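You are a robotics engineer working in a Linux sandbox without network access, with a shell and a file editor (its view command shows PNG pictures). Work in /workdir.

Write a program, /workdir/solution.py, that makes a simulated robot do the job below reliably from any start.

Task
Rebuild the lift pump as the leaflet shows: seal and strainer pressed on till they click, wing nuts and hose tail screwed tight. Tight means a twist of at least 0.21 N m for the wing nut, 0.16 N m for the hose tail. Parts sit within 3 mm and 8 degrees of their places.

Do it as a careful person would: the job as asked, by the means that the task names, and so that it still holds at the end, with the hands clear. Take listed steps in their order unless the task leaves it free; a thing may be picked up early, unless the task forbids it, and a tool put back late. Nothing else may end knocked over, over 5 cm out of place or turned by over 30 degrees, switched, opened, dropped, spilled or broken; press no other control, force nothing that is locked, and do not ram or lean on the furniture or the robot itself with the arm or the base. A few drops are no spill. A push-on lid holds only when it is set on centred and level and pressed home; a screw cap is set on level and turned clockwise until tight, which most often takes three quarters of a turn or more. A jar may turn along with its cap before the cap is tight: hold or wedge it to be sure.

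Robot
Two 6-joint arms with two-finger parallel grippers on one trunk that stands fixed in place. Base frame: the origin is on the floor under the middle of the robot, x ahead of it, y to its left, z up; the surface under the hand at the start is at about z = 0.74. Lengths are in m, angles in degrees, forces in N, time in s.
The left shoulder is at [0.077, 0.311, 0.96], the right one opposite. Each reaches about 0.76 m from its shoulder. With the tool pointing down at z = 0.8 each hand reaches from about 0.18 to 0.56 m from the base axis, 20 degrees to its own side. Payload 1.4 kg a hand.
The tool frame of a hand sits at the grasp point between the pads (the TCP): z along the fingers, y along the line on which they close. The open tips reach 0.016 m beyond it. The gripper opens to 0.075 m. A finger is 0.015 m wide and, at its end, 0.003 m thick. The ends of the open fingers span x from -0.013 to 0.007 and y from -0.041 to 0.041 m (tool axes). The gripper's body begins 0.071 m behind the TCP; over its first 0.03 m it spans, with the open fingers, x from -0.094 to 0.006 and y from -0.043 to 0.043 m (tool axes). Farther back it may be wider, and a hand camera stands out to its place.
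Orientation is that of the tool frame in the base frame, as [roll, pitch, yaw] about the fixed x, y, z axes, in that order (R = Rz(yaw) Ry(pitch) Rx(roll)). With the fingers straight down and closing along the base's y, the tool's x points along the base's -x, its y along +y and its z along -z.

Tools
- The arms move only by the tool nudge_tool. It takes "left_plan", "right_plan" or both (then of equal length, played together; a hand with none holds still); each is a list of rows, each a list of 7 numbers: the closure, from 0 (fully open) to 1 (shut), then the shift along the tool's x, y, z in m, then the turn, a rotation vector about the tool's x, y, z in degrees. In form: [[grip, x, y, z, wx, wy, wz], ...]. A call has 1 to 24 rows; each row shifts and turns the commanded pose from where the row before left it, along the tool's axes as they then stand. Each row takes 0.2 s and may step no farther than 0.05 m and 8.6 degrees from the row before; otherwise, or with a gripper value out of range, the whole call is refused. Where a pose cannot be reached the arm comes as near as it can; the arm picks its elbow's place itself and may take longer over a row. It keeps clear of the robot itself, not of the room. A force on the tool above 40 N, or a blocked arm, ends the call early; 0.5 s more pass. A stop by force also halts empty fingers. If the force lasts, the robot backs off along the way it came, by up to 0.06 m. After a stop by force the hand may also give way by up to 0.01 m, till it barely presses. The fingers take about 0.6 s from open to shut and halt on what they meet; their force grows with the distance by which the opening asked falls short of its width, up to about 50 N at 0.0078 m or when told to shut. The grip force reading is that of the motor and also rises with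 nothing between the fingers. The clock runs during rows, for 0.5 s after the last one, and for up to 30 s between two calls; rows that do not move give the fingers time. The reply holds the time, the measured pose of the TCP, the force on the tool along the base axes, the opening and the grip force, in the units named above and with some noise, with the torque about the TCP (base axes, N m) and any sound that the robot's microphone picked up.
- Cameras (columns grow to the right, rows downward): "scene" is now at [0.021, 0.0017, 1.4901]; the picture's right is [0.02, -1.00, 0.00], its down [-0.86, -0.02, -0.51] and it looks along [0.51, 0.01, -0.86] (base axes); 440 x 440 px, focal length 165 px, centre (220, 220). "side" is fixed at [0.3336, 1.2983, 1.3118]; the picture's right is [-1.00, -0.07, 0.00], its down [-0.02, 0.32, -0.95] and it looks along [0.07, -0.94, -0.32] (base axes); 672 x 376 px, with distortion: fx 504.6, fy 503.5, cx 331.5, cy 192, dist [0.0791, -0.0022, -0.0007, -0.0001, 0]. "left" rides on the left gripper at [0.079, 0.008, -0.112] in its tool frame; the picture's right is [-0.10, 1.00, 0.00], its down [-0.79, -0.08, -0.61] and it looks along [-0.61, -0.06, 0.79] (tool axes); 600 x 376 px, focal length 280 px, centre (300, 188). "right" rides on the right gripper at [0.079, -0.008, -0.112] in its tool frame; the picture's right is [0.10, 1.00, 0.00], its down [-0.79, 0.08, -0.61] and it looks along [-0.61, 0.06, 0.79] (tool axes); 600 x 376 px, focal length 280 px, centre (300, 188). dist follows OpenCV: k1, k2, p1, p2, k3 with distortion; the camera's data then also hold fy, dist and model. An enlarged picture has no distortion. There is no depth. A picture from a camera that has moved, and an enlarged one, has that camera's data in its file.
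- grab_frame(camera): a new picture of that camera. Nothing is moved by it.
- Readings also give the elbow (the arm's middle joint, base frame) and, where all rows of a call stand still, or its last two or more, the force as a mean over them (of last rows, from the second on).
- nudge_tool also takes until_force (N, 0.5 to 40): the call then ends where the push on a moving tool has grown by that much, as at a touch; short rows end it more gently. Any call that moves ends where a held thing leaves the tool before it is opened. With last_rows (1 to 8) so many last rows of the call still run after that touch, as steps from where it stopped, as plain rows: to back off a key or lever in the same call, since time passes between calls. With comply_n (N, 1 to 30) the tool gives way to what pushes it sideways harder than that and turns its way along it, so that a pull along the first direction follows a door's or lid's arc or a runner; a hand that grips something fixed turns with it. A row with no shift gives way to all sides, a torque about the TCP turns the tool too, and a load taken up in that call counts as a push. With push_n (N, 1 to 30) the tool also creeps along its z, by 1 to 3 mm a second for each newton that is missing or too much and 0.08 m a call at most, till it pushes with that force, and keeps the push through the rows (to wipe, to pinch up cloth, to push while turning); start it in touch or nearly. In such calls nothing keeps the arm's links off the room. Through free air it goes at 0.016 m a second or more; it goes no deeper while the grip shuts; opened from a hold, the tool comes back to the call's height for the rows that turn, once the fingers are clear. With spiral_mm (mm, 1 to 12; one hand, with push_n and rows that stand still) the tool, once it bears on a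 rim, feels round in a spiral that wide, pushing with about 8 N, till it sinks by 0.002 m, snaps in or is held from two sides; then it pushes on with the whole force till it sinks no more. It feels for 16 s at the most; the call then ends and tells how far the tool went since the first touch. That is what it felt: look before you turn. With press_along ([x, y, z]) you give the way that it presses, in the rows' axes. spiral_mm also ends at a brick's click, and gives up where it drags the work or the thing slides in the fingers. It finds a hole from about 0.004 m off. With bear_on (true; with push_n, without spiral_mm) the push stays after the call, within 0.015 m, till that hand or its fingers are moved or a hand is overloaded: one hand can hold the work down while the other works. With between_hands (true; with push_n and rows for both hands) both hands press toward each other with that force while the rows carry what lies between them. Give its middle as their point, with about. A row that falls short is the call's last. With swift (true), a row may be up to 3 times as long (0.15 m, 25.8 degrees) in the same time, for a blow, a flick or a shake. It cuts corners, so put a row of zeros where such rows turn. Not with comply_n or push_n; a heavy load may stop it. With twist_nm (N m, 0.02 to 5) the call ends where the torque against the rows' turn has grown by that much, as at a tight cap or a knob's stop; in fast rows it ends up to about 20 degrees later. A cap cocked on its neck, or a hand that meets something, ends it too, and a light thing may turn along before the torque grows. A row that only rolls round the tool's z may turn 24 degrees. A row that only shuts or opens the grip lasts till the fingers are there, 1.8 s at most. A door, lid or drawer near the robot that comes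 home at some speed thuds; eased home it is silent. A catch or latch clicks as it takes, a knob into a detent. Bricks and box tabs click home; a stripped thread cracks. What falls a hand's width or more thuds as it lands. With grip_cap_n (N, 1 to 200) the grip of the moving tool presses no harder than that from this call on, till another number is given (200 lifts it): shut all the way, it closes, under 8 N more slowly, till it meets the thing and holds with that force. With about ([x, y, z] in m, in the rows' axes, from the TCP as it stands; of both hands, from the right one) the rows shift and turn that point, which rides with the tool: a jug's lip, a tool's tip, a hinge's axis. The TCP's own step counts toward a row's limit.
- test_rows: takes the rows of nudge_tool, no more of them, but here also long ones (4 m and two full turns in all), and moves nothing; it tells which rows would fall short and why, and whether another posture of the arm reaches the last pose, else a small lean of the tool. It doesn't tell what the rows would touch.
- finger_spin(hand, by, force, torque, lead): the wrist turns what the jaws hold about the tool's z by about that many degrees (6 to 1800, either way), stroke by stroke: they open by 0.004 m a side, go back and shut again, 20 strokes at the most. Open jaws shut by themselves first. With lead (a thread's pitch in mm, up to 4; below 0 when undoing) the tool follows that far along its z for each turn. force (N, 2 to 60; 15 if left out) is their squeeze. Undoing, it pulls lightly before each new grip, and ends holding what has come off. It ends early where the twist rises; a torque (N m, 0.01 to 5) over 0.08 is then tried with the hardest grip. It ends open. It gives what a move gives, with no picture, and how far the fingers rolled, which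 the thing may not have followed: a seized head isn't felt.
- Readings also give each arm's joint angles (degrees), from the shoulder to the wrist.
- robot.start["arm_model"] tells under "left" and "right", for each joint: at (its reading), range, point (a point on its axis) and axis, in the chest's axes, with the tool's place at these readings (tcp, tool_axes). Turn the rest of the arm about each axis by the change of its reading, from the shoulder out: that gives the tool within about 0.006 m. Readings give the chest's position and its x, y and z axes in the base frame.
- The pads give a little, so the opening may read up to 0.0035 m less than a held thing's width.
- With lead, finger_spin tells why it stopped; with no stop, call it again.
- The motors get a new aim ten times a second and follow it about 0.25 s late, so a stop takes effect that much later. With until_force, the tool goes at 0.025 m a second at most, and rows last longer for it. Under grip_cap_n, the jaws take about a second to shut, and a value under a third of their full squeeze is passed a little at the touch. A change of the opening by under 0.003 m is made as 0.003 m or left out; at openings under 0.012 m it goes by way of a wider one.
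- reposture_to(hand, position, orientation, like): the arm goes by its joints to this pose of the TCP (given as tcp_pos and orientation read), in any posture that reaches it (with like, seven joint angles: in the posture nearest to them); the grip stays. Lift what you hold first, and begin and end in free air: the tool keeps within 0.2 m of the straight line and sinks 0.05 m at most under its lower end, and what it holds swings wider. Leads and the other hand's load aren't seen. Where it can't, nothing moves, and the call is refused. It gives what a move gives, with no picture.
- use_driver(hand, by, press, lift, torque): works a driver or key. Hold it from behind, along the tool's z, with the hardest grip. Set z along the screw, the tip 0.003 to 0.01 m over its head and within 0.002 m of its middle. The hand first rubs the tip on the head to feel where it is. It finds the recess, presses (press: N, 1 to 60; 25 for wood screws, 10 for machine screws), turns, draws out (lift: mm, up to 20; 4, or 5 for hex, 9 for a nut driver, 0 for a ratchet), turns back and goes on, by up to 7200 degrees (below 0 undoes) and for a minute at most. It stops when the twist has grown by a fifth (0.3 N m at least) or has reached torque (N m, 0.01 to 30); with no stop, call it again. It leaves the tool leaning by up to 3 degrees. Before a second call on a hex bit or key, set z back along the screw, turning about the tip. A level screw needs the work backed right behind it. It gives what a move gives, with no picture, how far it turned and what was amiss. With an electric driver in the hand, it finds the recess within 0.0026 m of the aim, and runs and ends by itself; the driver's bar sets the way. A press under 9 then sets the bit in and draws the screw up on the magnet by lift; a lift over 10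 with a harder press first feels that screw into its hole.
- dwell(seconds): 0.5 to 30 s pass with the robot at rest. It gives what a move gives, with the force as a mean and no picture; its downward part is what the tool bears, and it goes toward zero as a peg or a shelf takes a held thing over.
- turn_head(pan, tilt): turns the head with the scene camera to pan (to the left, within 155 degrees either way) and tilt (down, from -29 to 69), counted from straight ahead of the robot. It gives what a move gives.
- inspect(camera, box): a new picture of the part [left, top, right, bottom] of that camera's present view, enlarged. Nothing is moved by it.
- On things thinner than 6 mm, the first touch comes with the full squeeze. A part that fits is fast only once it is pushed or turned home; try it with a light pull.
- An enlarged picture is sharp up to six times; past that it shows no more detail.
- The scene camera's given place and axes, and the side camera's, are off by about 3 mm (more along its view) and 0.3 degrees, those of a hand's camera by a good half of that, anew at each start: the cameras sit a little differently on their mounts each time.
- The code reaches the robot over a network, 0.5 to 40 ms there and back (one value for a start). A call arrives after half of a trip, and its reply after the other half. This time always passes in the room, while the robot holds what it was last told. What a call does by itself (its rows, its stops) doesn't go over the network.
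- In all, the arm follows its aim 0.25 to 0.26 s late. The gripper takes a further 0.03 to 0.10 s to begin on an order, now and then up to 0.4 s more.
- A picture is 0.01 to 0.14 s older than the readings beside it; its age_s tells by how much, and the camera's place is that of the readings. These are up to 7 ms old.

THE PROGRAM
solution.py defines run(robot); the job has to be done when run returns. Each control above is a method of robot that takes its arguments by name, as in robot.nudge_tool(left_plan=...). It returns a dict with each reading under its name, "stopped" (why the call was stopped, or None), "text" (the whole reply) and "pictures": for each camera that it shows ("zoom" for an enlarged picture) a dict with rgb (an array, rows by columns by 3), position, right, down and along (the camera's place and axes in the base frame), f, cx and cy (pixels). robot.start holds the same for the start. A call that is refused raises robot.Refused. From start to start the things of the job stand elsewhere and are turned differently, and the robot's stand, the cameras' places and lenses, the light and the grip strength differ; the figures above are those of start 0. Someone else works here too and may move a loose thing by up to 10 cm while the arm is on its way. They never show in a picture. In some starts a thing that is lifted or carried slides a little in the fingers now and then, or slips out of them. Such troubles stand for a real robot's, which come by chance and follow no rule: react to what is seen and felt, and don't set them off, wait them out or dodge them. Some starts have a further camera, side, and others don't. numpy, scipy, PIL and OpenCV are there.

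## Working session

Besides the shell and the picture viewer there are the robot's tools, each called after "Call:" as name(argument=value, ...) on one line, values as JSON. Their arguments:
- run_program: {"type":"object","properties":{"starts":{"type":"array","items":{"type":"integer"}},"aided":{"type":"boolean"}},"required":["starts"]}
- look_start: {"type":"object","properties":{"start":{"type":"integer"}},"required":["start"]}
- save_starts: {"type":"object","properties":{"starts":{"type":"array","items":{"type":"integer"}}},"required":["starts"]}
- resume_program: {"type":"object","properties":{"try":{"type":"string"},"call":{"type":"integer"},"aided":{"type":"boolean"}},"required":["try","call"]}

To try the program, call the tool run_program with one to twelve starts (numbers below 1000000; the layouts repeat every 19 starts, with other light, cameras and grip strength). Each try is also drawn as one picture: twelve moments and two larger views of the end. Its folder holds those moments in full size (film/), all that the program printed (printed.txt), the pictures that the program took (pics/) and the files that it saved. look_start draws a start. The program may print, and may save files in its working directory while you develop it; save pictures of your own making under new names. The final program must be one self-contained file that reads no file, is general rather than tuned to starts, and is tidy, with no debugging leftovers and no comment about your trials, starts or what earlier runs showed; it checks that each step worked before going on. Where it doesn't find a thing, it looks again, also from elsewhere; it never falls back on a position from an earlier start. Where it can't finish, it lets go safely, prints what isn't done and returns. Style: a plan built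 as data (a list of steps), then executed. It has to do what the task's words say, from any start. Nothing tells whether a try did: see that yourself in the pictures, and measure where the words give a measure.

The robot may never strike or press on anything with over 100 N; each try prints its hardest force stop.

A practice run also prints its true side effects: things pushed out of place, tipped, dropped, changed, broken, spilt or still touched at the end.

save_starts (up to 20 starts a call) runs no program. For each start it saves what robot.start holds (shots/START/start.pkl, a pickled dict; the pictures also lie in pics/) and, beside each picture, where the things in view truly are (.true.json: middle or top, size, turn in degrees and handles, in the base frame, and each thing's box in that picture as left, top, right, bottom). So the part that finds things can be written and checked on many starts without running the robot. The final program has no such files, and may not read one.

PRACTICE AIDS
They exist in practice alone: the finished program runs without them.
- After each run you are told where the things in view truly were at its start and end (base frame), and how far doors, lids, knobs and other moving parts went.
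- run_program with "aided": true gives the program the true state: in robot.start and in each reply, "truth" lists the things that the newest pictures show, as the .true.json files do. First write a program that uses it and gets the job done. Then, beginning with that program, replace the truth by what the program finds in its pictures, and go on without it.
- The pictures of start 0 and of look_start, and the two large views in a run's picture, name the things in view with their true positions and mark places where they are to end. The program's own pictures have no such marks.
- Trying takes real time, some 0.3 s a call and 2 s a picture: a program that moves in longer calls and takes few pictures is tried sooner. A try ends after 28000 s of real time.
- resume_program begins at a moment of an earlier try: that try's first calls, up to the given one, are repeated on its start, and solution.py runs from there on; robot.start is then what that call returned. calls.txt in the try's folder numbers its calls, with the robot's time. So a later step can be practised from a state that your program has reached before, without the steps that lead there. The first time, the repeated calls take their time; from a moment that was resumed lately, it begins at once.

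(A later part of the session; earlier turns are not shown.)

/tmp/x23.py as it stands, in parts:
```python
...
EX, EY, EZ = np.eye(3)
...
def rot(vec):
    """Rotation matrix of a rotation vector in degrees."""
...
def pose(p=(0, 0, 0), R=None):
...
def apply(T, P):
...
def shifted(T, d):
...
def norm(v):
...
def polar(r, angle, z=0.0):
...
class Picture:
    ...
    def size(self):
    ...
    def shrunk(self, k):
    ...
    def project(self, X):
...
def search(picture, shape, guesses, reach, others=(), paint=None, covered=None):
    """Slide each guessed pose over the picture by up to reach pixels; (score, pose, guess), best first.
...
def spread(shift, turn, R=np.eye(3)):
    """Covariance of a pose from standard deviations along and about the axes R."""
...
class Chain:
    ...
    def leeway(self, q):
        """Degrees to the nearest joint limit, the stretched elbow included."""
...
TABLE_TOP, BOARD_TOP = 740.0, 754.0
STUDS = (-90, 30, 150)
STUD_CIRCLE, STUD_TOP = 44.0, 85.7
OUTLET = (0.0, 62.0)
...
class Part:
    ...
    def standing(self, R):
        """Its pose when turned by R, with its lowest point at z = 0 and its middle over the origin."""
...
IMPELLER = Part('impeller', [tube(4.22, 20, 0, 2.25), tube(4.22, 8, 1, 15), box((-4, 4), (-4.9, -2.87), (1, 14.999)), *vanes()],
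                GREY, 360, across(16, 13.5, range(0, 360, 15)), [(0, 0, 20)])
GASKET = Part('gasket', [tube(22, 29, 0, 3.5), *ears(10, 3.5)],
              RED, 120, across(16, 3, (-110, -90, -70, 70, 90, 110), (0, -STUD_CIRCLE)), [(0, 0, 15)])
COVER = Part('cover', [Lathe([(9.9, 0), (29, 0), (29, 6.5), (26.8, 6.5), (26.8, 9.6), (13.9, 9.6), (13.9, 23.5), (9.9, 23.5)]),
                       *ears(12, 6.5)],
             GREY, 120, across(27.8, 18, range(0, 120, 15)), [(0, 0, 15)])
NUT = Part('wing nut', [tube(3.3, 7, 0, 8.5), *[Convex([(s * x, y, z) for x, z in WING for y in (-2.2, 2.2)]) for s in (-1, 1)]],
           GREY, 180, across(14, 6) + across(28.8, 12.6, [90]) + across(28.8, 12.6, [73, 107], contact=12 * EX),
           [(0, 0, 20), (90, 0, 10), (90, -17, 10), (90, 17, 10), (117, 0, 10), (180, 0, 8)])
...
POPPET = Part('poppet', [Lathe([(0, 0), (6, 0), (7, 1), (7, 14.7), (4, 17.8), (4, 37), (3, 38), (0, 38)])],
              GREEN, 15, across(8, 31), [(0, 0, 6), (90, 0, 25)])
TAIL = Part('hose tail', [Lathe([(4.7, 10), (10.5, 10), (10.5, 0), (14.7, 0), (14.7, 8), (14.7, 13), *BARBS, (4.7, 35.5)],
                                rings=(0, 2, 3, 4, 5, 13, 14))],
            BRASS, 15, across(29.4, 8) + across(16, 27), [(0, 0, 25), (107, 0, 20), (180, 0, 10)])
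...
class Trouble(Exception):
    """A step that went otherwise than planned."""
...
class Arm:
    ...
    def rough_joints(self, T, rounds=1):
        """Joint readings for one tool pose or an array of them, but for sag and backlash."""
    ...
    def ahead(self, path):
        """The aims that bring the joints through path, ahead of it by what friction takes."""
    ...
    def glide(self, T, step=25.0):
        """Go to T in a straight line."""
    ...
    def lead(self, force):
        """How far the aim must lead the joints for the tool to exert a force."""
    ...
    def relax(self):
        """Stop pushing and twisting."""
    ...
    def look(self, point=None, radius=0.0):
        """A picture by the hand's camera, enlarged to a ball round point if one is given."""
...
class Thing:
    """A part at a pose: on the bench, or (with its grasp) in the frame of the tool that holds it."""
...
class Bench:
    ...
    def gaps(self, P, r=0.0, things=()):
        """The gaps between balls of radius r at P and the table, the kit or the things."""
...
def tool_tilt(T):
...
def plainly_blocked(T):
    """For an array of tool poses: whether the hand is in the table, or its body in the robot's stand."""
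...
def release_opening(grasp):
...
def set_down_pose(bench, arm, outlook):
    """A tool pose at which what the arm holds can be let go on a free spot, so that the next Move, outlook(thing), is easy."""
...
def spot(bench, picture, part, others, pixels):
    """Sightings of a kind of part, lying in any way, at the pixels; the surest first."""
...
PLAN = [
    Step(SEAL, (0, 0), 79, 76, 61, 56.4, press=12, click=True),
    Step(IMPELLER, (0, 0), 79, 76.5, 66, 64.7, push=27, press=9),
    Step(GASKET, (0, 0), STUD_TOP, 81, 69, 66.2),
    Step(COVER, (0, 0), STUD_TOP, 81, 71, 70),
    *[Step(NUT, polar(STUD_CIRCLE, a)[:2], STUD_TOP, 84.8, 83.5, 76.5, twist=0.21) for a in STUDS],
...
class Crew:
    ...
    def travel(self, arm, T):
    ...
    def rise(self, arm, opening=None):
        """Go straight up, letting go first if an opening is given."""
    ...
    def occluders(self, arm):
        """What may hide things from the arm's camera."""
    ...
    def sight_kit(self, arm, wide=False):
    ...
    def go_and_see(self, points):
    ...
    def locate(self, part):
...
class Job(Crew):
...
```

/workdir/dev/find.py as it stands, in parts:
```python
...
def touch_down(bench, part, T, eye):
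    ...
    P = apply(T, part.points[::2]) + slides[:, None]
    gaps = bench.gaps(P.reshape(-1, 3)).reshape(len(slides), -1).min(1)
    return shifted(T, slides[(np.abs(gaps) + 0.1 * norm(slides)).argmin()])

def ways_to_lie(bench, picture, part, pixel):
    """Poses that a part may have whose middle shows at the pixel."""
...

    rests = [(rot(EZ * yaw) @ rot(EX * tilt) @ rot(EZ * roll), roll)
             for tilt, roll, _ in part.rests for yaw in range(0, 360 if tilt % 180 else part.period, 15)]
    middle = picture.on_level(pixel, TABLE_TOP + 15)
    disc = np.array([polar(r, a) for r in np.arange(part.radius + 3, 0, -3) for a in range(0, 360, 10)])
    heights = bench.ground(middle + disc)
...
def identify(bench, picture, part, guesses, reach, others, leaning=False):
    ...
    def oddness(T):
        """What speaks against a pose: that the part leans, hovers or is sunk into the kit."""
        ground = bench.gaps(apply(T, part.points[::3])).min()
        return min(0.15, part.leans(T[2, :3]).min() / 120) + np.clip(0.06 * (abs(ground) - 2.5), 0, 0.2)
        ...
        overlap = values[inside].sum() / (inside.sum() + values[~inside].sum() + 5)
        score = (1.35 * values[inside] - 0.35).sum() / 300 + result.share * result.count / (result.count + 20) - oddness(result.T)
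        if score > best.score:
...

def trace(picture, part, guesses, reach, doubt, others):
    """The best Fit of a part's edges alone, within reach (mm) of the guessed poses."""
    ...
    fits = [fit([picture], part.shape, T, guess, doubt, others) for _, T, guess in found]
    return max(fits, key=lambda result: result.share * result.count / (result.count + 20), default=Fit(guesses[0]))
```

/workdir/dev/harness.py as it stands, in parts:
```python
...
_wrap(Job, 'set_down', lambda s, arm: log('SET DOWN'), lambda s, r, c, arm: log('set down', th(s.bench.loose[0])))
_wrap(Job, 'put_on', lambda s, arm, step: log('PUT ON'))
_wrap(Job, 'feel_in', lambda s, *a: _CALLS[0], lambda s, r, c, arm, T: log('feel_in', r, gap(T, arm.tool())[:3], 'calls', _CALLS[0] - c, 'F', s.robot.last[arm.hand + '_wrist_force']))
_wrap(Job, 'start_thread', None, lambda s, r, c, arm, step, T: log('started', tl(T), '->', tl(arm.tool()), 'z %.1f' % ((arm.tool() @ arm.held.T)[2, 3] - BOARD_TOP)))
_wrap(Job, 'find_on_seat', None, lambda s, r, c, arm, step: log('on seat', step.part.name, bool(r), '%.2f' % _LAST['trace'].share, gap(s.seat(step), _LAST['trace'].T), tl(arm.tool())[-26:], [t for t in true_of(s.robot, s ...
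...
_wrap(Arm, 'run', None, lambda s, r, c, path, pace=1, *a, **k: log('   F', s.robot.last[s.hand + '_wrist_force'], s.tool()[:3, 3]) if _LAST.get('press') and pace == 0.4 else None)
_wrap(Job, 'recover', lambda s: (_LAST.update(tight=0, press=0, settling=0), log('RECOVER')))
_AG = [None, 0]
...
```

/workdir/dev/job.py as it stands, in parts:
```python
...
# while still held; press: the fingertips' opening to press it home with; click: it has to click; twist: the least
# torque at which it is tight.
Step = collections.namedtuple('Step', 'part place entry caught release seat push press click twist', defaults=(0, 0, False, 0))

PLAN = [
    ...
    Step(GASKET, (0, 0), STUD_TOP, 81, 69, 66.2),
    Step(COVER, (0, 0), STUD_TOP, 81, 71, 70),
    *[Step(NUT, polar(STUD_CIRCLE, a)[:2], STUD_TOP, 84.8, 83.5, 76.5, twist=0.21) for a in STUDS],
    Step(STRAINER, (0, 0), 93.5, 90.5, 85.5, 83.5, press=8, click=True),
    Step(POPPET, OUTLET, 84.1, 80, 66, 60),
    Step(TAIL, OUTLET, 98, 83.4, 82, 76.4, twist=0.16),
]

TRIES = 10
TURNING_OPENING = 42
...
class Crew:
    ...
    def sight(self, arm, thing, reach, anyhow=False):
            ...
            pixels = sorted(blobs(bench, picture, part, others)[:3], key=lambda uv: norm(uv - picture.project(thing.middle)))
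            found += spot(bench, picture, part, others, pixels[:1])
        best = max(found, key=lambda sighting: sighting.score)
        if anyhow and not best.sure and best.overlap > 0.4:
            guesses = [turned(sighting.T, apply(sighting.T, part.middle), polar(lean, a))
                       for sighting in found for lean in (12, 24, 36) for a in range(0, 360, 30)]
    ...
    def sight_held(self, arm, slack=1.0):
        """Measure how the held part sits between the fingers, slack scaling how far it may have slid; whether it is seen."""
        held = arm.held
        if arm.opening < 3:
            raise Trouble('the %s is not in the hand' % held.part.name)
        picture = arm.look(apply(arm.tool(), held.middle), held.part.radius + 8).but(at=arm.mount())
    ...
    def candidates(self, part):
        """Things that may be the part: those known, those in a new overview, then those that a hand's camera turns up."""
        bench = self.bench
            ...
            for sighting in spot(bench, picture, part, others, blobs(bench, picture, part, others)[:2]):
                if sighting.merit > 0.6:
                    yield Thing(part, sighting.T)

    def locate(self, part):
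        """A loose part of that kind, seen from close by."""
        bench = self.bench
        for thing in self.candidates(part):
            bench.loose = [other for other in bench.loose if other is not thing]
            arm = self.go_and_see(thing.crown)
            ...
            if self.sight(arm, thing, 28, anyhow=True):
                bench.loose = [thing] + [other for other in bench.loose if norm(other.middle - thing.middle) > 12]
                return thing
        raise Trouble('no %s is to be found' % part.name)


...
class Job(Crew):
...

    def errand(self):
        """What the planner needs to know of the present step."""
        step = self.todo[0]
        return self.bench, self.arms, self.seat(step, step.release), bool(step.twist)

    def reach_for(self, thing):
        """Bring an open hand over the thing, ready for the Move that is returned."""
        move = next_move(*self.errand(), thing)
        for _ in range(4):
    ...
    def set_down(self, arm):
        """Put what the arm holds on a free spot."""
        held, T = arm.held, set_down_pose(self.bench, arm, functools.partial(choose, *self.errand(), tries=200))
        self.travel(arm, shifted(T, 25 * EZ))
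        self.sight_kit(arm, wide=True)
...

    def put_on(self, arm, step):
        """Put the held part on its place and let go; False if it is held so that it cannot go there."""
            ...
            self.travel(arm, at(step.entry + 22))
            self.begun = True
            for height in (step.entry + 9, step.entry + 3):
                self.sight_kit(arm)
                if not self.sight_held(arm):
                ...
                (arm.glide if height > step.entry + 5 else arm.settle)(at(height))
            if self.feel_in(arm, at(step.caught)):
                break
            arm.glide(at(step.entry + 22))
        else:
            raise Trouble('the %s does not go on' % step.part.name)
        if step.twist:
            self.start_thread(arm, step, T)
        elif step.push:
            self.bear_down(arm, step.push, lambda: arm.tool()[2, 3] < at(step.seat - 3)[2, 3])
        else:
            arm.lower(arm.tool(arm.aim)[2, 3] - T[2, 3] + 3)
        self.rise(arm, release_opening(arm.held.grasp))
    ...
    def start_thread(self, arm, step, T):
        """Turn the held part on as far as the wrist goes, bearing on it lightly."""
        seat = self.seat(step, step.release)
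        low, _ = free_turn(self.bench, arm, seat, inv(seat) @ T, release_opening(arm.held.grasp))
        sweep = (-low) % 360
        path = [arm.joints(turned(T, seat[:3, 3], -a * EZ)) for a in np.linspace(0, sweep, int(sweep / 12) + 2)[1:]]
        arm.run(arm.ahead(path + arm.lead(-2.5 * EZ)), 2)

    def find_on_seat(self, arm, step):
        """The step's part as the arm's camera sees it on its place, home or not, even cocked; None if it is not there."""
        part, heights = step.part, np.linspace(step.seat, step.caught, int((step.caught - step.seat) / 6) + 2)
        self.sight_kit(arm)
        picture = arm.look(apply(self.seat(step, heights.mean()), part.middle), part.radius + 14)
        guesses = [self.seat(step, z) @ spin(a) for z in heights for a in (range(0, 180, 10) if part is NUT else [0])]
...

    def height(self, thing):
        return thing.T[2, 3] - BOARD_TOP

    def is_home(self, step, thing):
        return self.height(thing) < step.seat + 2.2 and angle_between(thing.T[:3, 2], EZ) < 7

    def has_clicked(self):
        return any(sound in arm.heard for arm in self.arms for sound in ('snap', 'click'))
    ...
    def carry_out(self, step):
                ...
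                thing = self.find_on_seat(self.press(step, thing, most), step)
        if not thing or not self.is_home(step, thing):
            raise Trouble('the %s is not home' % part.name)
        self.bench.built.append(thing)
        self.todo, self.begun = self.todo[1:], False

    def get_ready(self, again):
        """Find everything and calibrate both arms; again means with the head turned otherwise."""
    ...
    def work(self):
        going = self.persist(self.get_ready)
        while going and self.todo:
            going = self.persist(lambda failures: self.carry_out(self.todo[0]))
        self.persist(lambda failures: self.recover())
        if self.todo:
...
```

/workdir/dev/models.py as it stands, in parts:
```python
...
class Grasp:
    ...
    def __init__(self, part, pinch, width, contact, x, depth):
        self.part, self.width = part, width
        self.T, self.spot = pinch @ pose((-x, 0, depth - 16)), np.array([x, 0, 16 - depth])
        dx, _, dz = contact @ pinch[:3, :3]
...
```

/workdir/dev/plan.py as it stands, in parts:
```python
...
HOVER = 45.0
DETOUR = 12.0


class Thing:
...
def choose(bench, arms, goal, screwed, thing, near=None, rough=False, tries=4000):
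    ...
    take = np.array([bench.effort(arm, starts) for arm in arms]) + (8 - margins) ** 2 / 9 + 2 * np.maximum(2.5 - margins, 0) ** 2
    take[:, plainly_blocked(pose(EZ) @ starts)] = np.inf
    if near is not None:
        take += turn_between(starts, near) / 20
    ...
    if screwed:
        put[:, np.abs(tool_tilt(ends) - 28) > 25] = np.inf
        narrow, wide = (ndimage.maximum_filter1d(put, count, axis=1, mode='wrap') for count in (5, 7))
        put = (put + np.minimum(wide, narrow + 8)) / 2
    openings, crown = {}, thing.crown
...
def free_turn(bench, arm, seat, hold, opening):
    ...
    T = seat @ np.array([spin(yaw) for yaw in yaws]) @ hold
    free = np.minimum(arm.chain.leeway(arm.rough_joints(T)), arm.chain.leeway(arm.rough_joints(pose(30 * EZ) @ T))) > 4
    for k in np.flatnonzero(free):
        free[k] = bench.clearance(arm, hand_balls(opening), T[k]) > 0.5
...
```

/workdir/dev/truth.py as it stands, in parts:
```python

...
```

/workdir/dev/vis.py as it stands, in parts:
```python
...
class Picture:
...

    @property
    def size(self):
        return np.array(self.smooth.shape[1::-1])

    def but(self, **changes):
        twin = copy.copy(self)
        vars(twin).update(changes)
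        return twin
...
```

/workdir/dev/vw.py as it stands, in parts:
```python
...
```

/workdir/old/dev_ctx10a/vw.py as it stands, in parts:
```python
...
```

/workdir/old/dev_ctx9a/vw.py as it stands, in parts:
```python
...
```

```bash
cd /workdir && cp -r dev /tmp/dev_036 && cat dev/ed.py && cat > /tmp/e1.py <<'E'
import sys; sys.path.insert(0,'dev')
from ed import *
# askew pinches want the fingertips flat on the ground
sub('models', "self.part, self.width = part, width\n", "self.part, self.width, self.contact = part, width, contact\n")
sub('plan', """    take[:, plainly_blocked(pose(EZ) @ starts)] = np.inf
""", """    askew = np.abs(np.array([grasp.contact for grasp in grasps]) @ thing.T[2, :3])
    take += askew * ((tool_tilt(starts) - 7) / 33) ** 4
    take[:, plainly_blocked(pose(EZ) @ starts)] = np.inf
""")
# elbow margin for turning
sub('plan', "DETOUR = 12.0\n", "DETOUR = 12.0\nTURNING_ELBOW = 54.0\n")
sub('plan', """        put[:, np.abs(tool_tilt(ends) - 28) > 25] = np.inf
""", """        put[:, np.abs(tool_tilt(ends) - 28) > 25] = np.inf
        put[np.array([arm.rough_joints(ends)[..., 2] for arm in arms]) < TURNING_ELBOW] = np.inf
""")
sub('plan', """    free = np.minimum(arm.chain.leeway(arm.rough_joints(T)), arm.chain.leeway(arm.rough_joints(pose(30 * EZ) @ T))) > 4
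""", """    q, above = arm.rough_joints(T), arm.rough_joints(pose(30 * EZ) @ T)
    free = (np.minimum(arm.chain.leeway(q), arm.chain.leeway(above)) > 4) & (q[:, 2] > TURNING_ELBOW)
""")
# things on the pump
sub('find', "gaps = bench.gaps(P.reshape(-1, 3)).reshape(len(slides), -1).min(1)", "gaps = bench.gaps(P.reshape(-1, 3), things=bench.built).reshape(len(slides), -1).min(1)")
sub('find', "ground = bench.gaps(apply(T, part.points[::3])).min()", "ground = bench.gaps(apply(T, part.points[::3]), things=bench.built).min()")
sub('find', """def ways_to_lie(bench, picture, part, pixel):""", """def rest_turns(part):
    \"\"\"The turns that a part may have on level ground, each with its roll.\"\"\"
    return [(rot(EZ * yaw) @ rot(EX * tilt) @ rot(EZ * roll), roll)
            for tilt, roll, _ in part.rests for yaw in range(0, 360 if tilt % 180 else part.period, 15)]


def ways_to_lie(bench, picture, part, pixel):""")
sub('find', """    rests = [(rot(EZ * yaw) @ rot(EX * tilt) @ rot(EZ * roll), roll)
             for tilt, roll, _ in part.rests for yaw in range(0, 360 if tilt % 180 else part.period, 15)]
    middle = picture.on_level(pixel, TABLE_TOP + 15)
""", """    rests, middle = rest_turns(part), picture.on_level(pixel, TABLE_TOP + 15)
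""")
sub('job', """            found += spot(bench, picture, part, others, pixels[:1])
        best =""", """            found += spot(bench, picture, part, others, pixels[:1])
        colourless = part is NUT or self.height(thing) > 50
        found[0].sure |= colourless and found[0].share > 0.3
        best =""")
sub('job', """                bench.loose = [thing] + [other for other in bench.loose if norm(other.middle - thing.middle) > 12]
                return thing
""", """                bench.loose = [thing] + [other for other in bench.loose if norm(other.middle - thing.middle) > 12]
                return thing
            bench.mishaps.append(arm.tool())
""")
sub('job', """    def height(self, thing):
        return thing.T[2, 3] - BOARD_TOP

""", "")
sub('job', "self.height(thing)", "thing.height", 99) if False else None
s=open('dev/job.py').read().replace("self.height(thing)", "thing.height"); open('dev/job.py','w').write(s)
sub('plan', """    @property
    def crown(self):""", """    @property
    def height(self):
        \"\"\"Of its foot over the board.\"\"\"
        return self.T[2, 3] - BOARD_TOP

    @property
    def crown(self):""")
E
python3 /tmp/e1.py; cat dev/vis.py | sed -n 95,188p
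```

```text
def sub(f,a,b,n=1):
    f='/workdir/dev/'+f+'.py'
    s=open(f).read(); assert s.count(a)>=1,(f,a); assert n==0 or s.count(a)==n,(f,a,s.count(a)); open(f,'w').write(s.replace(a,b))
        best = np.argsort(-peak * np.exp(-0.5 * (s[2:-2] / reach) ** 2), 1)[:, :3]
        level = np.take_along_axis(norm(colour[:, 2:-2]), best, 1)
        return np.take_along_axis(offset, best, 1), np.take_along_axis(peak, best, 1) / (1.5 + 0.012 * level)

    def responses(self):
        """Edge response across eight directions."""
        gy, gx = np.gradient(np.log(cv2.GaussianBlur(self.smooth, (0, 0), 0.7) + 25), axis=(0, 1))
        xx, xy, yy = (gx * gx).sum(2), (gx * gy).sum(2), (gy * gy).sum(2)
        maps = []
        for a in np.arange(8) * np.pi / 8:
            across = xx * np.cos(a) ** 2 + 2 * xy * np.cos(a) * np.sin(a) + yy * np.sin(a) ** 2
            m = np.maximum(across / (xx + yy + 1e-9) - 0.4, 0) ** 2 / 0.36 * np.tanh(np.sqrt(xx + yy) / 0.07)
            maps.append(cv2.GaussianBlur(m, (0, 0), 0.8))
        maps = np.array(maps)
        return maps - maps.mean(0)


def search(picture, shape, guesses, reach, others=(), paint=None, covered=None):
    """Slide each guessed pose over the picture by up to reach pixels; (score, pose, guess), best first.

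    The score counts edges and, if given, the values of the image paint at the pixels covered(pose).
    """
    r = int(reach) + 1
    maps = [*picture.responses(), np.zeros(picture.size[::-1]) if paint is None else paint]
    windows = np.lib.stride_tricks.sliding_window_view(np.pad(maps, ((0, 0), (r, r), (r, r))), (2 * r + 1,) * 2, (1, 2))

    def total(layer, uv):
        u, v = np.clip(np.round(uv), 0, picture.size - 1).astype(int).T
        return windows[layer, v, u].sum(0)

    found = []
    for T in guesses:
        P, n = picture.outline(shape, T, others, spacing=3)
        if len(P) < 8:
            continue
        direction = np.round(np.arctan2(n[:, 1], n[:, 0]) / (np.pi / 8)).astype(int) % 8
        score = total(direction, picture.project(apply(T, P))) / (len(P) + 10)
        if paint is not None:
            score += total(8, covered(T))
        v, u = np.unravel_index(score.argmax(), score.shape)
        centre = picture.project(apply(T, P.mean(0)))
        a, b = picture.ray(centre), picture.ray(centre + (u - r, v - r))
        found.append((score[v, u], turned(T, picture.at[:3, 3], rotvec(rot_onto(a, b))), T))
    return sorted(found, key=lambda x: -x[0])


class Fit:
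    """Result of fit(): the pose, what the pictures tell about it, and how well they agree."""

    def __init__(self, T, info=np.zeros((6, 6)), share=0.0, count=0):
        self.T, self.info, self.share, self.count = T, info, share, count


def fit(pictures, shape, T, mean, cov, others=(), reaches=(12, 8, 5, 3, 3)):
    """Pose of shape from its edges in the pictures, from T on, under a Gaussian prior."""
    prior = np.linalg.inv(cov)
    info, share, count = np.zeros((6, 6)), 0.0, 0
    for reach in reaches:
        seen = []
        for picture in pictures:
            P, n = picture.outline(shape, T, others)
            if len(P):
                uv = picture.project(apply(T, P))
                offset, strength = picture.edges_near(uv, n, reach)
                seen.append((picture, P, n, (uv * n).sum(1)[:, None] + offset, strength))
        count = sum(len(s[1]) for s in seen)
        if count < 12:
            return Fit(mean)
        for width in np.array([0.6, 0.45, 0.33, 0.25]) * reach:
            info, pull, agree = np.zeros((6, 6)), np.zeros(6), 0.0
            for picture, P, n, target, strength in seen:
                X = apply(T, P)
                miss = target - (picture.project(X) * n).sum(1)[:, None]
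                weight = np.tanh(strength / 2) ** 2 / (1 + (miss / width) ** 2) ** 2
                best = weight.argmax(1)[:, None]
                miss, weight = np.take_along_axis(miss, best, 1)[:, 0], np.take_along_axis(weight, best, 1)[:, 0]
                C = picture.local(X)
                g = (picture.f / C[:, 2:] * np.c_[n, -(n * C[:, :2]).sum(1) / C[:, 2]]) @ picture.at[:3, :3].T
                J = np.c_[g, np.radians(np.cross(X - T[:3, 3], g))]
                trust = 1 / (1.0 + len(P) / 100)
                info += trust * (J.T * weight) @ J
                pull += trust * (J.T * weight) @ miss
                agree += weight.sum()
            T = moved(T, np.linalg.solve(info + prior, pull + prior @ gap(T, mean)))
            share = agree / count
    return Fit(T, info, share, count)


def spread(shift, turn, R=np.eye(3)):
    """Covariance of a pose from standard deviations along and about the axes R."""
    cov = np.zeros((6, 6))
    cov[:3, :3] = R @ np.diag(np.square(np.ones(3) * shift)) @ R.T
    cov[3:, 3:] = R @ np.diag(np.square(np.ones(3) * turn)) @ R.T
    return cov
```

```bash
cd /workdir && cat > /tmp/e2.py <<'E'
import sys; sys.path.insert(0,'dev')
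from ed import *
sub('find', '''def trace(picture, part, guesses, reach, doubt, others):''', '''def perches(bench, picture, part, top, others):
    """Fits, by the edges alone, of a part that lies anyhow on the pump, round the point top; the best first."""
    small = picture.shrunk(int(np.clip(round(part.radius * picture.scale(top) / 20), 1, 4)))
    taken, scale = np.zeros(small.size[::-1]), small.scale(top)
    for thing in bench.built:
        if thing.part is part:
            cv2.circle(taken, small.project(thing.middle).astype(int).tolist(), int(0.6 * part.radius * scale), -1, -1)
    leans = [np.eye(3)] + [rot(polar(lean, a)) for lean in (14, 28) for a in range(0, 360, 60)]
    guesses = [pose(top) @ part.standing(lean @ R) for R, roll in rest_turns(part) if not roll for lean in leans]
    found = search(small, part.shape, guesses, 50 * scale, others, taken, lambda T: small.project(apply(T, part.middle[None])))
    fits = [fit([picture], part.shape, T, T, spread(10, 15), others, (16, 12, 8, 5, 3, 3)) for _, T, _ in found[:20]]
    return sorted([result for result in fits if result.share > 0.3], key=lambda result: -result.worth)


def trace(picture, part, guesses, reach, doubt, others):''')
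sub('find', "key=lambda result: result.share * result.count / (result.count + 20), default", "key=lambda result: result.worth, default")
sub('find', "+ result.share * result.count / (result.count + 20) - oddness", "+ result.worth - oddness")
sub('vis', "self.T, self.info, self.share, self.count = T, info, share, count\n", "self.T, self.info, self.share, self.count = T, info, share, count\n        self.worth = share * count / (count + 20)\n")
sub('job', '''those in a new overview, then those that a hand's camera turns up."""''', '''those in a new overview, then what a hand's camera turns up.

        That camera goes over the table, and at last over the pump.
        """''')
sub('job', '''                if sighting.merit > 0.6:
                    yield Thing(part, sighting.T)
''', '''                if sighting.merit > 0.6:
                    yield Thing(part, sighting.T)
        top = bench.board @ pose(78 * EZ)
        if arm := self.go_and_see(Thing(COVER, top).crown):
            self.sight_kit(arm)
            picture, hand = arm.look(top[:3, 3], part.radius + 50), self.occluders(arm)[:1]
            yield from [Thing(part, result.T) for result in perches(bench, picture, part, top[:3, 3], hand)[:1]]
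''')
# plan data
sub('job', '''# torque at which it is tight.
Step = collections.namedtuple('Step', 'part place entry caught release seat push press click twist', defaults=(0, 0, False, 0))
''', '''# torque at which it is tight; over: the parts that it shuts in, which are looked at once more before it goes on.
Step = collections.namedtuple('Step', 'part place entry caught release seat push press click twist over',
                              defaults=(0, 0, False, 0, ()))
''')
sub('job', '''    Step(COVER, (0, 0), STUD_TOP, 81, 71, 70),
    *[Step(NUT, polar(STUD_CIRCLE, a)[:2], STUD_TOP, 84.8, 83.5, 76.5, twist=0.21) for a in STUDS],
''', '''    Step(COVER, (0, 0), STUD_TOP, 81, 71, 70, over=(IMPELLER, GASKET)),
    Step(NUT, polar(STUD_CIRCLE, STUDS[0])[:2], STUD_TOP, 84.8, 83.5, 76.5, twist=0.21, over=(COVER,)),
    Step(NUT, polar(STUD_CIRCLE, STUDS[1])[:2], STUD_TOP, 84.8, 83.5, 76.5, twist=0.21),
    Step(NUT, polar(STUD_CIRCLE, STUDS[2])[:2], STUD_TOP, 84.8, 83.5, 76.5, twist=0.21),
''')
sub('job', "Step(TAIL, OUTLET, 98, 83.4, 82, 76.4, twist=0.16),", "Step(TAIL, OUTLET, 98, 83.4, 82, 76.4, twist=0.16, over=(POPPET,)),")
sub('job', '''    def errand(self):
        """What the planner needs to know of the present step."""
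        step = self.todo[0]
''', '''    def errand(self, part):
        """What the planner needs to know of the part's next step."""
        step = next(step for step in self.todo if step.part is part)
''')
sub('job', "next_move(*self.errand(), thing", "next_move(*self.errand(thing.part), thing", 2)
sub('job', '''        held, T = arm.held, set_down_pose(self.bench, arm, functools.partial(choose, *self.errand(), tries=200))
''', '''        held = arm.held
        T = set_down_pose(self.bench, arm, functools.partial(choose, *self.errand(held.part), tries=200))
''')
sub('job', '''    def put_on(self, arm, step):''', '''    def check_under(self, arm, step):
        """Look whether the parts that the step shuts in are still home; the step of one that is not is to be done again."""
        for earlier in [earlier for earlier in PLAN if earlier.part in step.over]:
            self.bench.built = [thing for thing in self.bench.built if thing.part is not earlier.part]
            self.todo.insert(0, earlier)
            self.tick_off(self.find_on_seat(arm, earlier))

    def put_on(self, arm, step):''')
sub('job', '''            self.begun = True
            for height''', '''            self.begun = True
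            self.check_under(arm, step)
            for height''')
sub('job', '''            if self.feel_in(arm, at(step.caught)):
                break
            arm.glide(at(step.entry + 22))
        else:
            raise Trouble('the %s does not go on' % step.part.name)
        if step.twist:
            self.start_thread(arm, step, T)
        elif step.push:
            self.bear_down(arm, step.push, lambda: arm.tool()[2, 3] < at(step.seat - 3)[2, 3])
        else:
''', '''            if self.feel_in(arm, at(step.caught)) and (not step.twist or self.start_thread(arm, step, T)):
                break
            self.rise(arm)
        else:
            raise Trouble('the %s does not go on' % step.part.name)
        if step.push:
            self.bear_down(arm, step.push, lambda: arm.tool()[2, 3] < at(step.seat - 3)[2, 3])
        elif not step.twist:
''')
sub('job', '''bearing on it lightly."""
        seat = self.seat(step, step.release)
        low, _''', '''bearing on it lightly; whether it then stands a light pull."""
        seat = self.seat(step, step.release)
        low, _''')
sub('job', '''        arm.run(arm.ahead(path + arm.lead(-2.5 * EZ)), 2)
''', '''        arm.run(arm.ahead(path + arm.lead(-2.5 * EZ)), 2)
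        level = arm.tool()[2, 3]
        arm.run([arm.q + arm.lead(5 * EZ)], 0.4)
        lift = arm.tool()[2, 3] - level
        arm.relax()
        return lift < 5
''')
sub('job', '''        if not thing or not self.is_home(step, thing):
            raise Trouble('the %s is not home' % part.name)
        self.bench.built.append(thing)
        self.todo, self.begun = self.todo[1:], False
''', '''        self.tick_off(thing)
        self.begun = False
''')
sub('job', '''    def has_clicked(self):''', '''    def tick_off(self, thing):
        """Count the next step as done, if the thing seen on its place is home."""
        step = self.todo[0]
        if not thing or not self.is_home(step, thing):
            raise Trouble('the %s is not home' % step.part.name)
        self.bench.built.append(thing)
        del self.todo[0]

    def has_clicked(self):''')
sub('job', "TRIES = 10", "TRIES = 12")
sub('harness', "lambda s, r, c, arm, step, T: log('started', tl(T)", "lambda s, r, c, arm, step, T: log('started', r, tl(T)")
sub('harness', "_wrap(Job, 'put_on',", """_perches = perches
def perches(bench, picture, part, top, others):
    r = _perches(bench, picture, part, top, others)
    log('PERCHES', [('%.2f' % x.share, th(Thing(part, x.T))) for x in r[:3]], overlay('perch', picture, [(part.shape, x.T) for x in r[:1]], others, dict(bench=bench, part=part, top=top, tool=others[0][1])))
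    return r
_wrap(Job, 'check_under', lambda s, arm, step: log('CHECK') if step.over else None)
_wrap(Job, 'start_thread', lambda *a: _LAST.update(pull=1), lambda *a: _LAST.update(pull=0))
_wrap(Arm, 'run', None, lambda s, r, c, *a, **k: log('   thread z %.1f' % (s.tool() @ s.held.T)[2, 3], 'F', s.robot.last[s.hand + '_wrist_force']) if _LAST.get('pull') and s.held else None)
_wrap(Job, 'put_on',""")
sub('harness', "_LAST.update(tight=0, press=0, settling=0)", "_LAST.update(tight=0, press=0, settling=0, pull=0)")
E
python3 /tmp/e2.py && grep -n "\[x is o for x in PLAN\]\|'step'" dev/truth.py dev/harness.py | cut -c1-160; cat build.sh; cat t44.py sum44.py
```

```text
dev/truth.py:8:            return robot if k == 'robot' else PARTS[p[1]] if k == 'part' else PARTS[p[1]].grasps[p[2]] if k == 'grasp' else PLAN[p[1]] if k == 's
dev/harness.py:114:        if isinstance(o, Step): return ('step', [x is o for x in PLAN].index(True))
#!/bin/bash
# usage: build.sh experiment [checkpoint.pkl]  (dev build with harness);  build.sh final
cd /workdir/dev
if [ "$1" = final ]; then cat head.py geo.py vis.py kin.py models.py arm.py plan.py find.py job.py > ../solution.py; else
cat geo.py vis.py kin.py models.py arm.py plan.py find.py job.py truth.py dog.py harness.py > ../solution.py
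if [ -n "$2" ]; then python3 - <<PY >> ../solution.py
import base64,zlib,sys
sys.path.insert(0,'/workdir/dev')
from off import *
b=open('/workdir/$2','rb').read(); print('BLOB = %r' % base64.b64encode(zlib.compress(b)))
print('resume at call', loads(b)['calls'], file=sys.stderr)
PY
else echo "BLOB = None" >> ../solution.py; fi
cat $1.py >> ../solution.py; fi
python3 -c "import ast;ast.parse(open('/workdir/solution.py').read())"
import sys; sys.path.insert(0,'/workdir/dev')
from vw import *
ST = {**pickle.load(open('statesa.pkl','rb')), **pickle.load(open('statesb.pkl','rb'))}
class R: pass
def tl(T): return 'yaw %4.0f tilt %3.0f side %3.0f' % (bearing(np.cross(T[:3, 1], EZ)), tool_tilt(T), np.degrees(np.arcsin(T[2, 1])))
def setup(i):
    r = R(); r.start = pickle.load(open(f'shots/{i}/start.pkl', 'rb')); job = Job(r); S = ST[i]
    b = job.bench = Bench(S['board']); b.table, b.open_ground, b.leaflet = S['table'], S['open_ground'], S['leaflet']; b.loose = [Thing(PARTS[k], T) for k, T in S['loose']]
    return job
def rest(part, T, bench):
    k = part.leans(T[2, :3]).argmin(); tilt = part.rests[k][0]
    ups = part.spins[:, :3, :3] @ rot(EX * tilt)[2]; u = ups[(ups @ T[2, :3]).argmax()]
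    w = T[:3, :3] @ u; Rn = rot(unit(np.cross(w, EZ) + 1e-9 * EX) * angle_between(w, EZ)) @ T[:3, :3]
    m = apply(T, part.middle); return shifted(part.standing(Rn), [m[0], m[1], bench.ground(m)[0]])
if __name__ == '__main__':
  for i in [int(a) for a in sys.argv[1].split(',')]:
    job = setup(i); b = job.bench; print('==', i, b.board[:2, 3].round())
    for step in PLAN:
        part = step.part; things = [t for t in b.loose if t.part is part]
        if not things: print('   no', part.name); continue
        thing = things[0]; line = '  %-9s' % part.name
        try:
          for n in range(5):
            t0 = time.time(); goal, tilts = job.seat(step, step.release), (5, 38) if step.twist else (-30, 75)
            m = next_move(b, job.arms, goal, bool(step.twist), thing)
            if not m: raise Trouble('no move')
            arm = m.arm
            line += ' [t%.0f] %s %s w%.0f+%.0f (%.1f,%.1f) c%.0f %.1fs' % (angle_between(thing.T[:3, 2], EZ), arm.hand[0], tl(m.start), m.grasp.width, m.opening - m.grasp.width, m.grasp.spot[0], 16 - m.grasp.spot[2], m.cost, time.time() - t0)
            arm.held = Thing(part, inv(m.grasp.T), m.grasp); b.loose.remove(thing)
            t0 = time.time()
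            T = job.fitting_pose(arm, step) if m.direct else None
            if T is not None: line += ' => %s %.1fs' % (tl(T), time.time() - t0); break
            T = set_down_pose(b, arm, lambda t: choose(b, job.arms, goal, bool(step.twist), t, tries=200)); P = T @ arm.held.T
            line += ' %s-> down tilt %.0f lean %.0f %.1fs\n           ' % ('NOFIT' if m.direct else '', tool_tilt(T), angle_between(P[:3, 2], EZ), time.time() - t0)
            thing = Thing(part, part.settled(P)); b.loose.insert(0, thing)
        except Trouble as e: line += ' TROUBLE %s' % e; b.loose = [t for t in b.loose if t is not thing]
        for a in job.arms: a.held = None
        b.built.append(Thing(part, job.seat(step)))
        print(line)
import sys,re
txt=sys.stdin.read()
for blk in txt.split('== ')[1:]:
    L=blk.split('\n'); print('==',L[0], end=' ')
    steps=re.split(r'\n  (?=\w)', '\n'+'\n'.join(L[1:]))[1:]
    print([s.count('->') for s in steps], 'first costs', [re.findall(r' c(\d+)', s)[:1] for s in steps][4:7], 'max time', max(map(float, re.findall(r'([\d.]+)s', blk))))
    for s in steps:
        if 'TROUBLE' in s or 'NOFIT' in s or s.count('->')>2 or (len(sys.argv) > 1 and '->' in s and sys.argv[1] in s): print('  '+s.rstrip())
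```

```bash
cd /workdir && cat > /tmp/e3.py <<'E'
import sys; sys.path.insert(0,'dev')
from ed import *
sub('job', '''    def get_ready(self, again):''', '''    def advance(self, left):
        """Carry out steps till no more than so many are left."""
        while len(self.todo) > left:
            self.carry_out(self.todo[0])

    def get_ready(self, again):''')
sub('job', '''        while going and self.todo:
            going = self.persist(lambda failures: self.carry_out(self.todo[0]))
''', '''        for left in reversed(range(len(PLAN))):
            going = going and self.persist(lambda failures: self.advance(left))
''')
E
python3 /tmp/e3.py; export OMP_NUM_THREADS=1; (timeout 550 python3 t44.py 0,1,2,3,4,5,6,7,8,9 > a.txt 2>&1 &) ; timeout 550 python3 t44.py 10,11,12,13,14,15,16,17,18 > b.txt 2>&1; sleep 20; cat a.txt b.txt | python3 sum44.py
```

```text
== 0 [502.  21.] [0, 1, 0, 0, 0, 2, 3, 0, 0, 0] first costs [['12'], ['39'], ['47']] max time 3.2
  wing nut  [t119] r yaw  -40 tilt  41 side   0 w29+16 (3.0,3.0) c47 0.8s -> down tilt 40 lean 120 2.9s
            [t117] r yaw   13 tilt   3 side   0 w29+16 (3.0,3.0) c34 0.2s -> down tilt 30 lean 90 3.2s
            [t90] l yaw  -77 tilt  50 side   0 w29+16 (1.0,7.0) c21 0.3s -> down tilt -30 lean 10 1.5s
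            [t0] l yaw  -13 tilt  20 side   0 w14+16 (1.0,5.0) c2 0.3s => yaw   53 tilt  20 side   0 0.1s
== 1 [497.  66.] [0, 0, 0, 0, 1, 1, 1, 0, 0, 0] first costs [['24'], ['21'], ['26']] max time 1.7
== 2 [495. -27.] [0, 0, 0, 0, 1, 1, 1, 0, 0, 0] first costs [['25'], ['22'], ['34']] max time 3.1
== 3 [494. -29.] [0, 0, 0, 0, 1, 1, 1, 0, 0, 0] first costs [['25'], ['23'], ['48']] max time 1.8
== 4 [447.  16.] [0, 0, 0, 0, 1, 1, 1, 0, 0, 2] first costs [['23'], ['32'], ['35']] max time 3.3
== 5 [392.  16.] [0, 0, 0, 0, 2] first costs [['34']] max time 6.0
== 10 [440. -31.] [0, 0, 0, 0, 1, 1, 1, 0, 0, 0] first costs [['39'], ['24'], ['24']] max time 3.2
== 11 [445.  20.] [0, 0, 0, 0, 1, 1, 1, 0, 0, 0] first costs [['31'], ['23'], ['24']] max time 2.2
== 12 [496.  72.] [0, 0, 0, 0, 1, 1, 1, 0, 1, 0] first costs [['32'], ['37'], ['29']] max time 3.9
== 13 [398.  28.] [0, 0, 0, 0, 2, 1, 1, 0, 0, 0] first costs [['39'], ['34'], ['31']] max time 4.9
== 14 [491. -33.] [0, 0, 0, 0, 1, 1, 1, 0, 0, 0] first costs [['45'], ['24'], ['22']] max time 4.7
== 15 [543.  20.] [0, 0, 0, 0, 2, 1, 1, 1, 0, 0] first costs [['34'], ['22'], ['21']] max time 3.5
== 16 [343.  20.] [0, 0, 0, 0, 2, 1, 1, 0, 0] first costs [['36'], ['24'], ['41']] max time 5.7
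== 17 [395.  14.] [0, 0, 0, 0, 1, 1, 1, 0, 0, 1] first costs [['21'], ['30'], ['43']] max time 6.9
== 18 [394. -32.] [0, 0, 0, 0, 1, 1, 1, 0, 0, 0] first costs [['32'], ['35'], ['27']] max time 2.7
```

```bash
cd /workdir && cat a.txt | python3 sum44.py | tail -n +10; cat > dev/x25.py <<'E'
TRIES = 4
def main(job):
    rng = np.random.default_rng(int(abs(job.robot.start['left_tcp_pos'][0] * 1e4 + job.robot.start['right_tcp_pos'][1] * 1e5)))
    def drop(step, pretend):
        for _ in range(5):
            thing = job.locate(step.part); move = job.reach_for(thing); arm = move.arm
            if job.take(thing, move) and move.direct: break
            job.set_down(arm)
        T = job.fitting_pose(arm, step)
        off = polar(rng.uniform(10, 26), rng.uniform(0, 360))
        if step.part is NUT: off = job.bench.board[:3, 3] - job.seat(step)[:3, 3]; off[2] = 0; off = off * 0.45 + 4 * EZ
        T = shifted(T, off + (step.entry + 5 - step.release) * EZ)
        job.travel(arm, shifted(T, 15 * EZ)); arm.glide(T)
        job.rise(arm, release_opening(arm.held.grasp) + 10)
        arm.look(); log('DROPPED', off, true_of(job.robot, step.part))
        if pretend:
            job.bench.built.append(Thing(step.part, job.seat(step))); del job.todo[0]
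        checkpoint(job, 'drop%d' % len(job.todo))
    go = lambda left: job.persist(lambda f: job.advance(left))
    if not (job.persist(job.get_ready) and go(8)): return
    if not (job.persist(lambda f: drop(PLAN[2], True)) and go(7)): return
    # the cover's step finds the gasket gone
    log('PHASE 2')
    carry = Job.carry_out
    class Done(BaseException): pass
    def bring_or_drop(s, step):
        carry(s, step)
        if step is PLAN[2]: raise Done()
    Job.carry_out = bring_or_drop
    try:
        if not go(6): return
        log('GASKET FAULT NOT SEEN'); return
    except Done: pass
    Job.carry_out = carry
    log('PHASE 3')
    if not job.persist(lambda f: drop(PLAN[3], True)): return
    def screw(s, step, thing): raise Done()
    Job.screw = screw
    try: go(5)
    except Done: log('nut started', len(job.todo))
    job.recover()
    log('PHASE 4')
    job.bench.built.append(Thing(NUT, job.seat(PLAN[4], 83))); del job.todo[0]; job.begun = False
    if not job.persist(lambda f: drop(PLAN[5], False)): return
    bench = job.bench; top = bench.board @ pose(78 * EZ)
    for k in range(3):
        arm = job.go_and_see(Thing(COVER, top).crown); job.sight_kit(arm)
        picture, hand = arm.look(top[:3, 3], NUT.radius + 50), job.occluders(arm)[:1]
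        r = perches(bench, picture, NUT, top[:3, 3], hand); log(true_of(job.robot, NUT))
        bench.mishaps += [arm.tool()] * 3
    job.recover()
def run(robot): dev_run(robot, main, 4000)
E
./build.sh x25
```

```text
== 5 [392.  16.] [0, 0, 0, 0, 2, 1, 2, 0, 0, 0] first costs [['34'], ['23'], ['34']] max time 7.4
== 6 [397.  21.] [0, 0, 0, 0, 2, 1, 0, 0, 0, 0] first costs [['35'], ['33'], ['1']] max time 6.2
== 7 [348.  18.] [0, 0, 0, 0, 2, 2, 1, 0, 0, 0] first costs [['33'], ['37'], ['31']] max time 5.0
== 8 [402.  15.] [0, 0, 0, 0, 2, 1, 1, 0, 0, 0] first costs [['34'], ['25'], ['22']] max time 3.8
== 9 [491.  22.] [0, 0, 0, 0, 1, 2, 1, 0, 0, 0] first costs [['23'], ['40'], ['30']] max time 3.3
```

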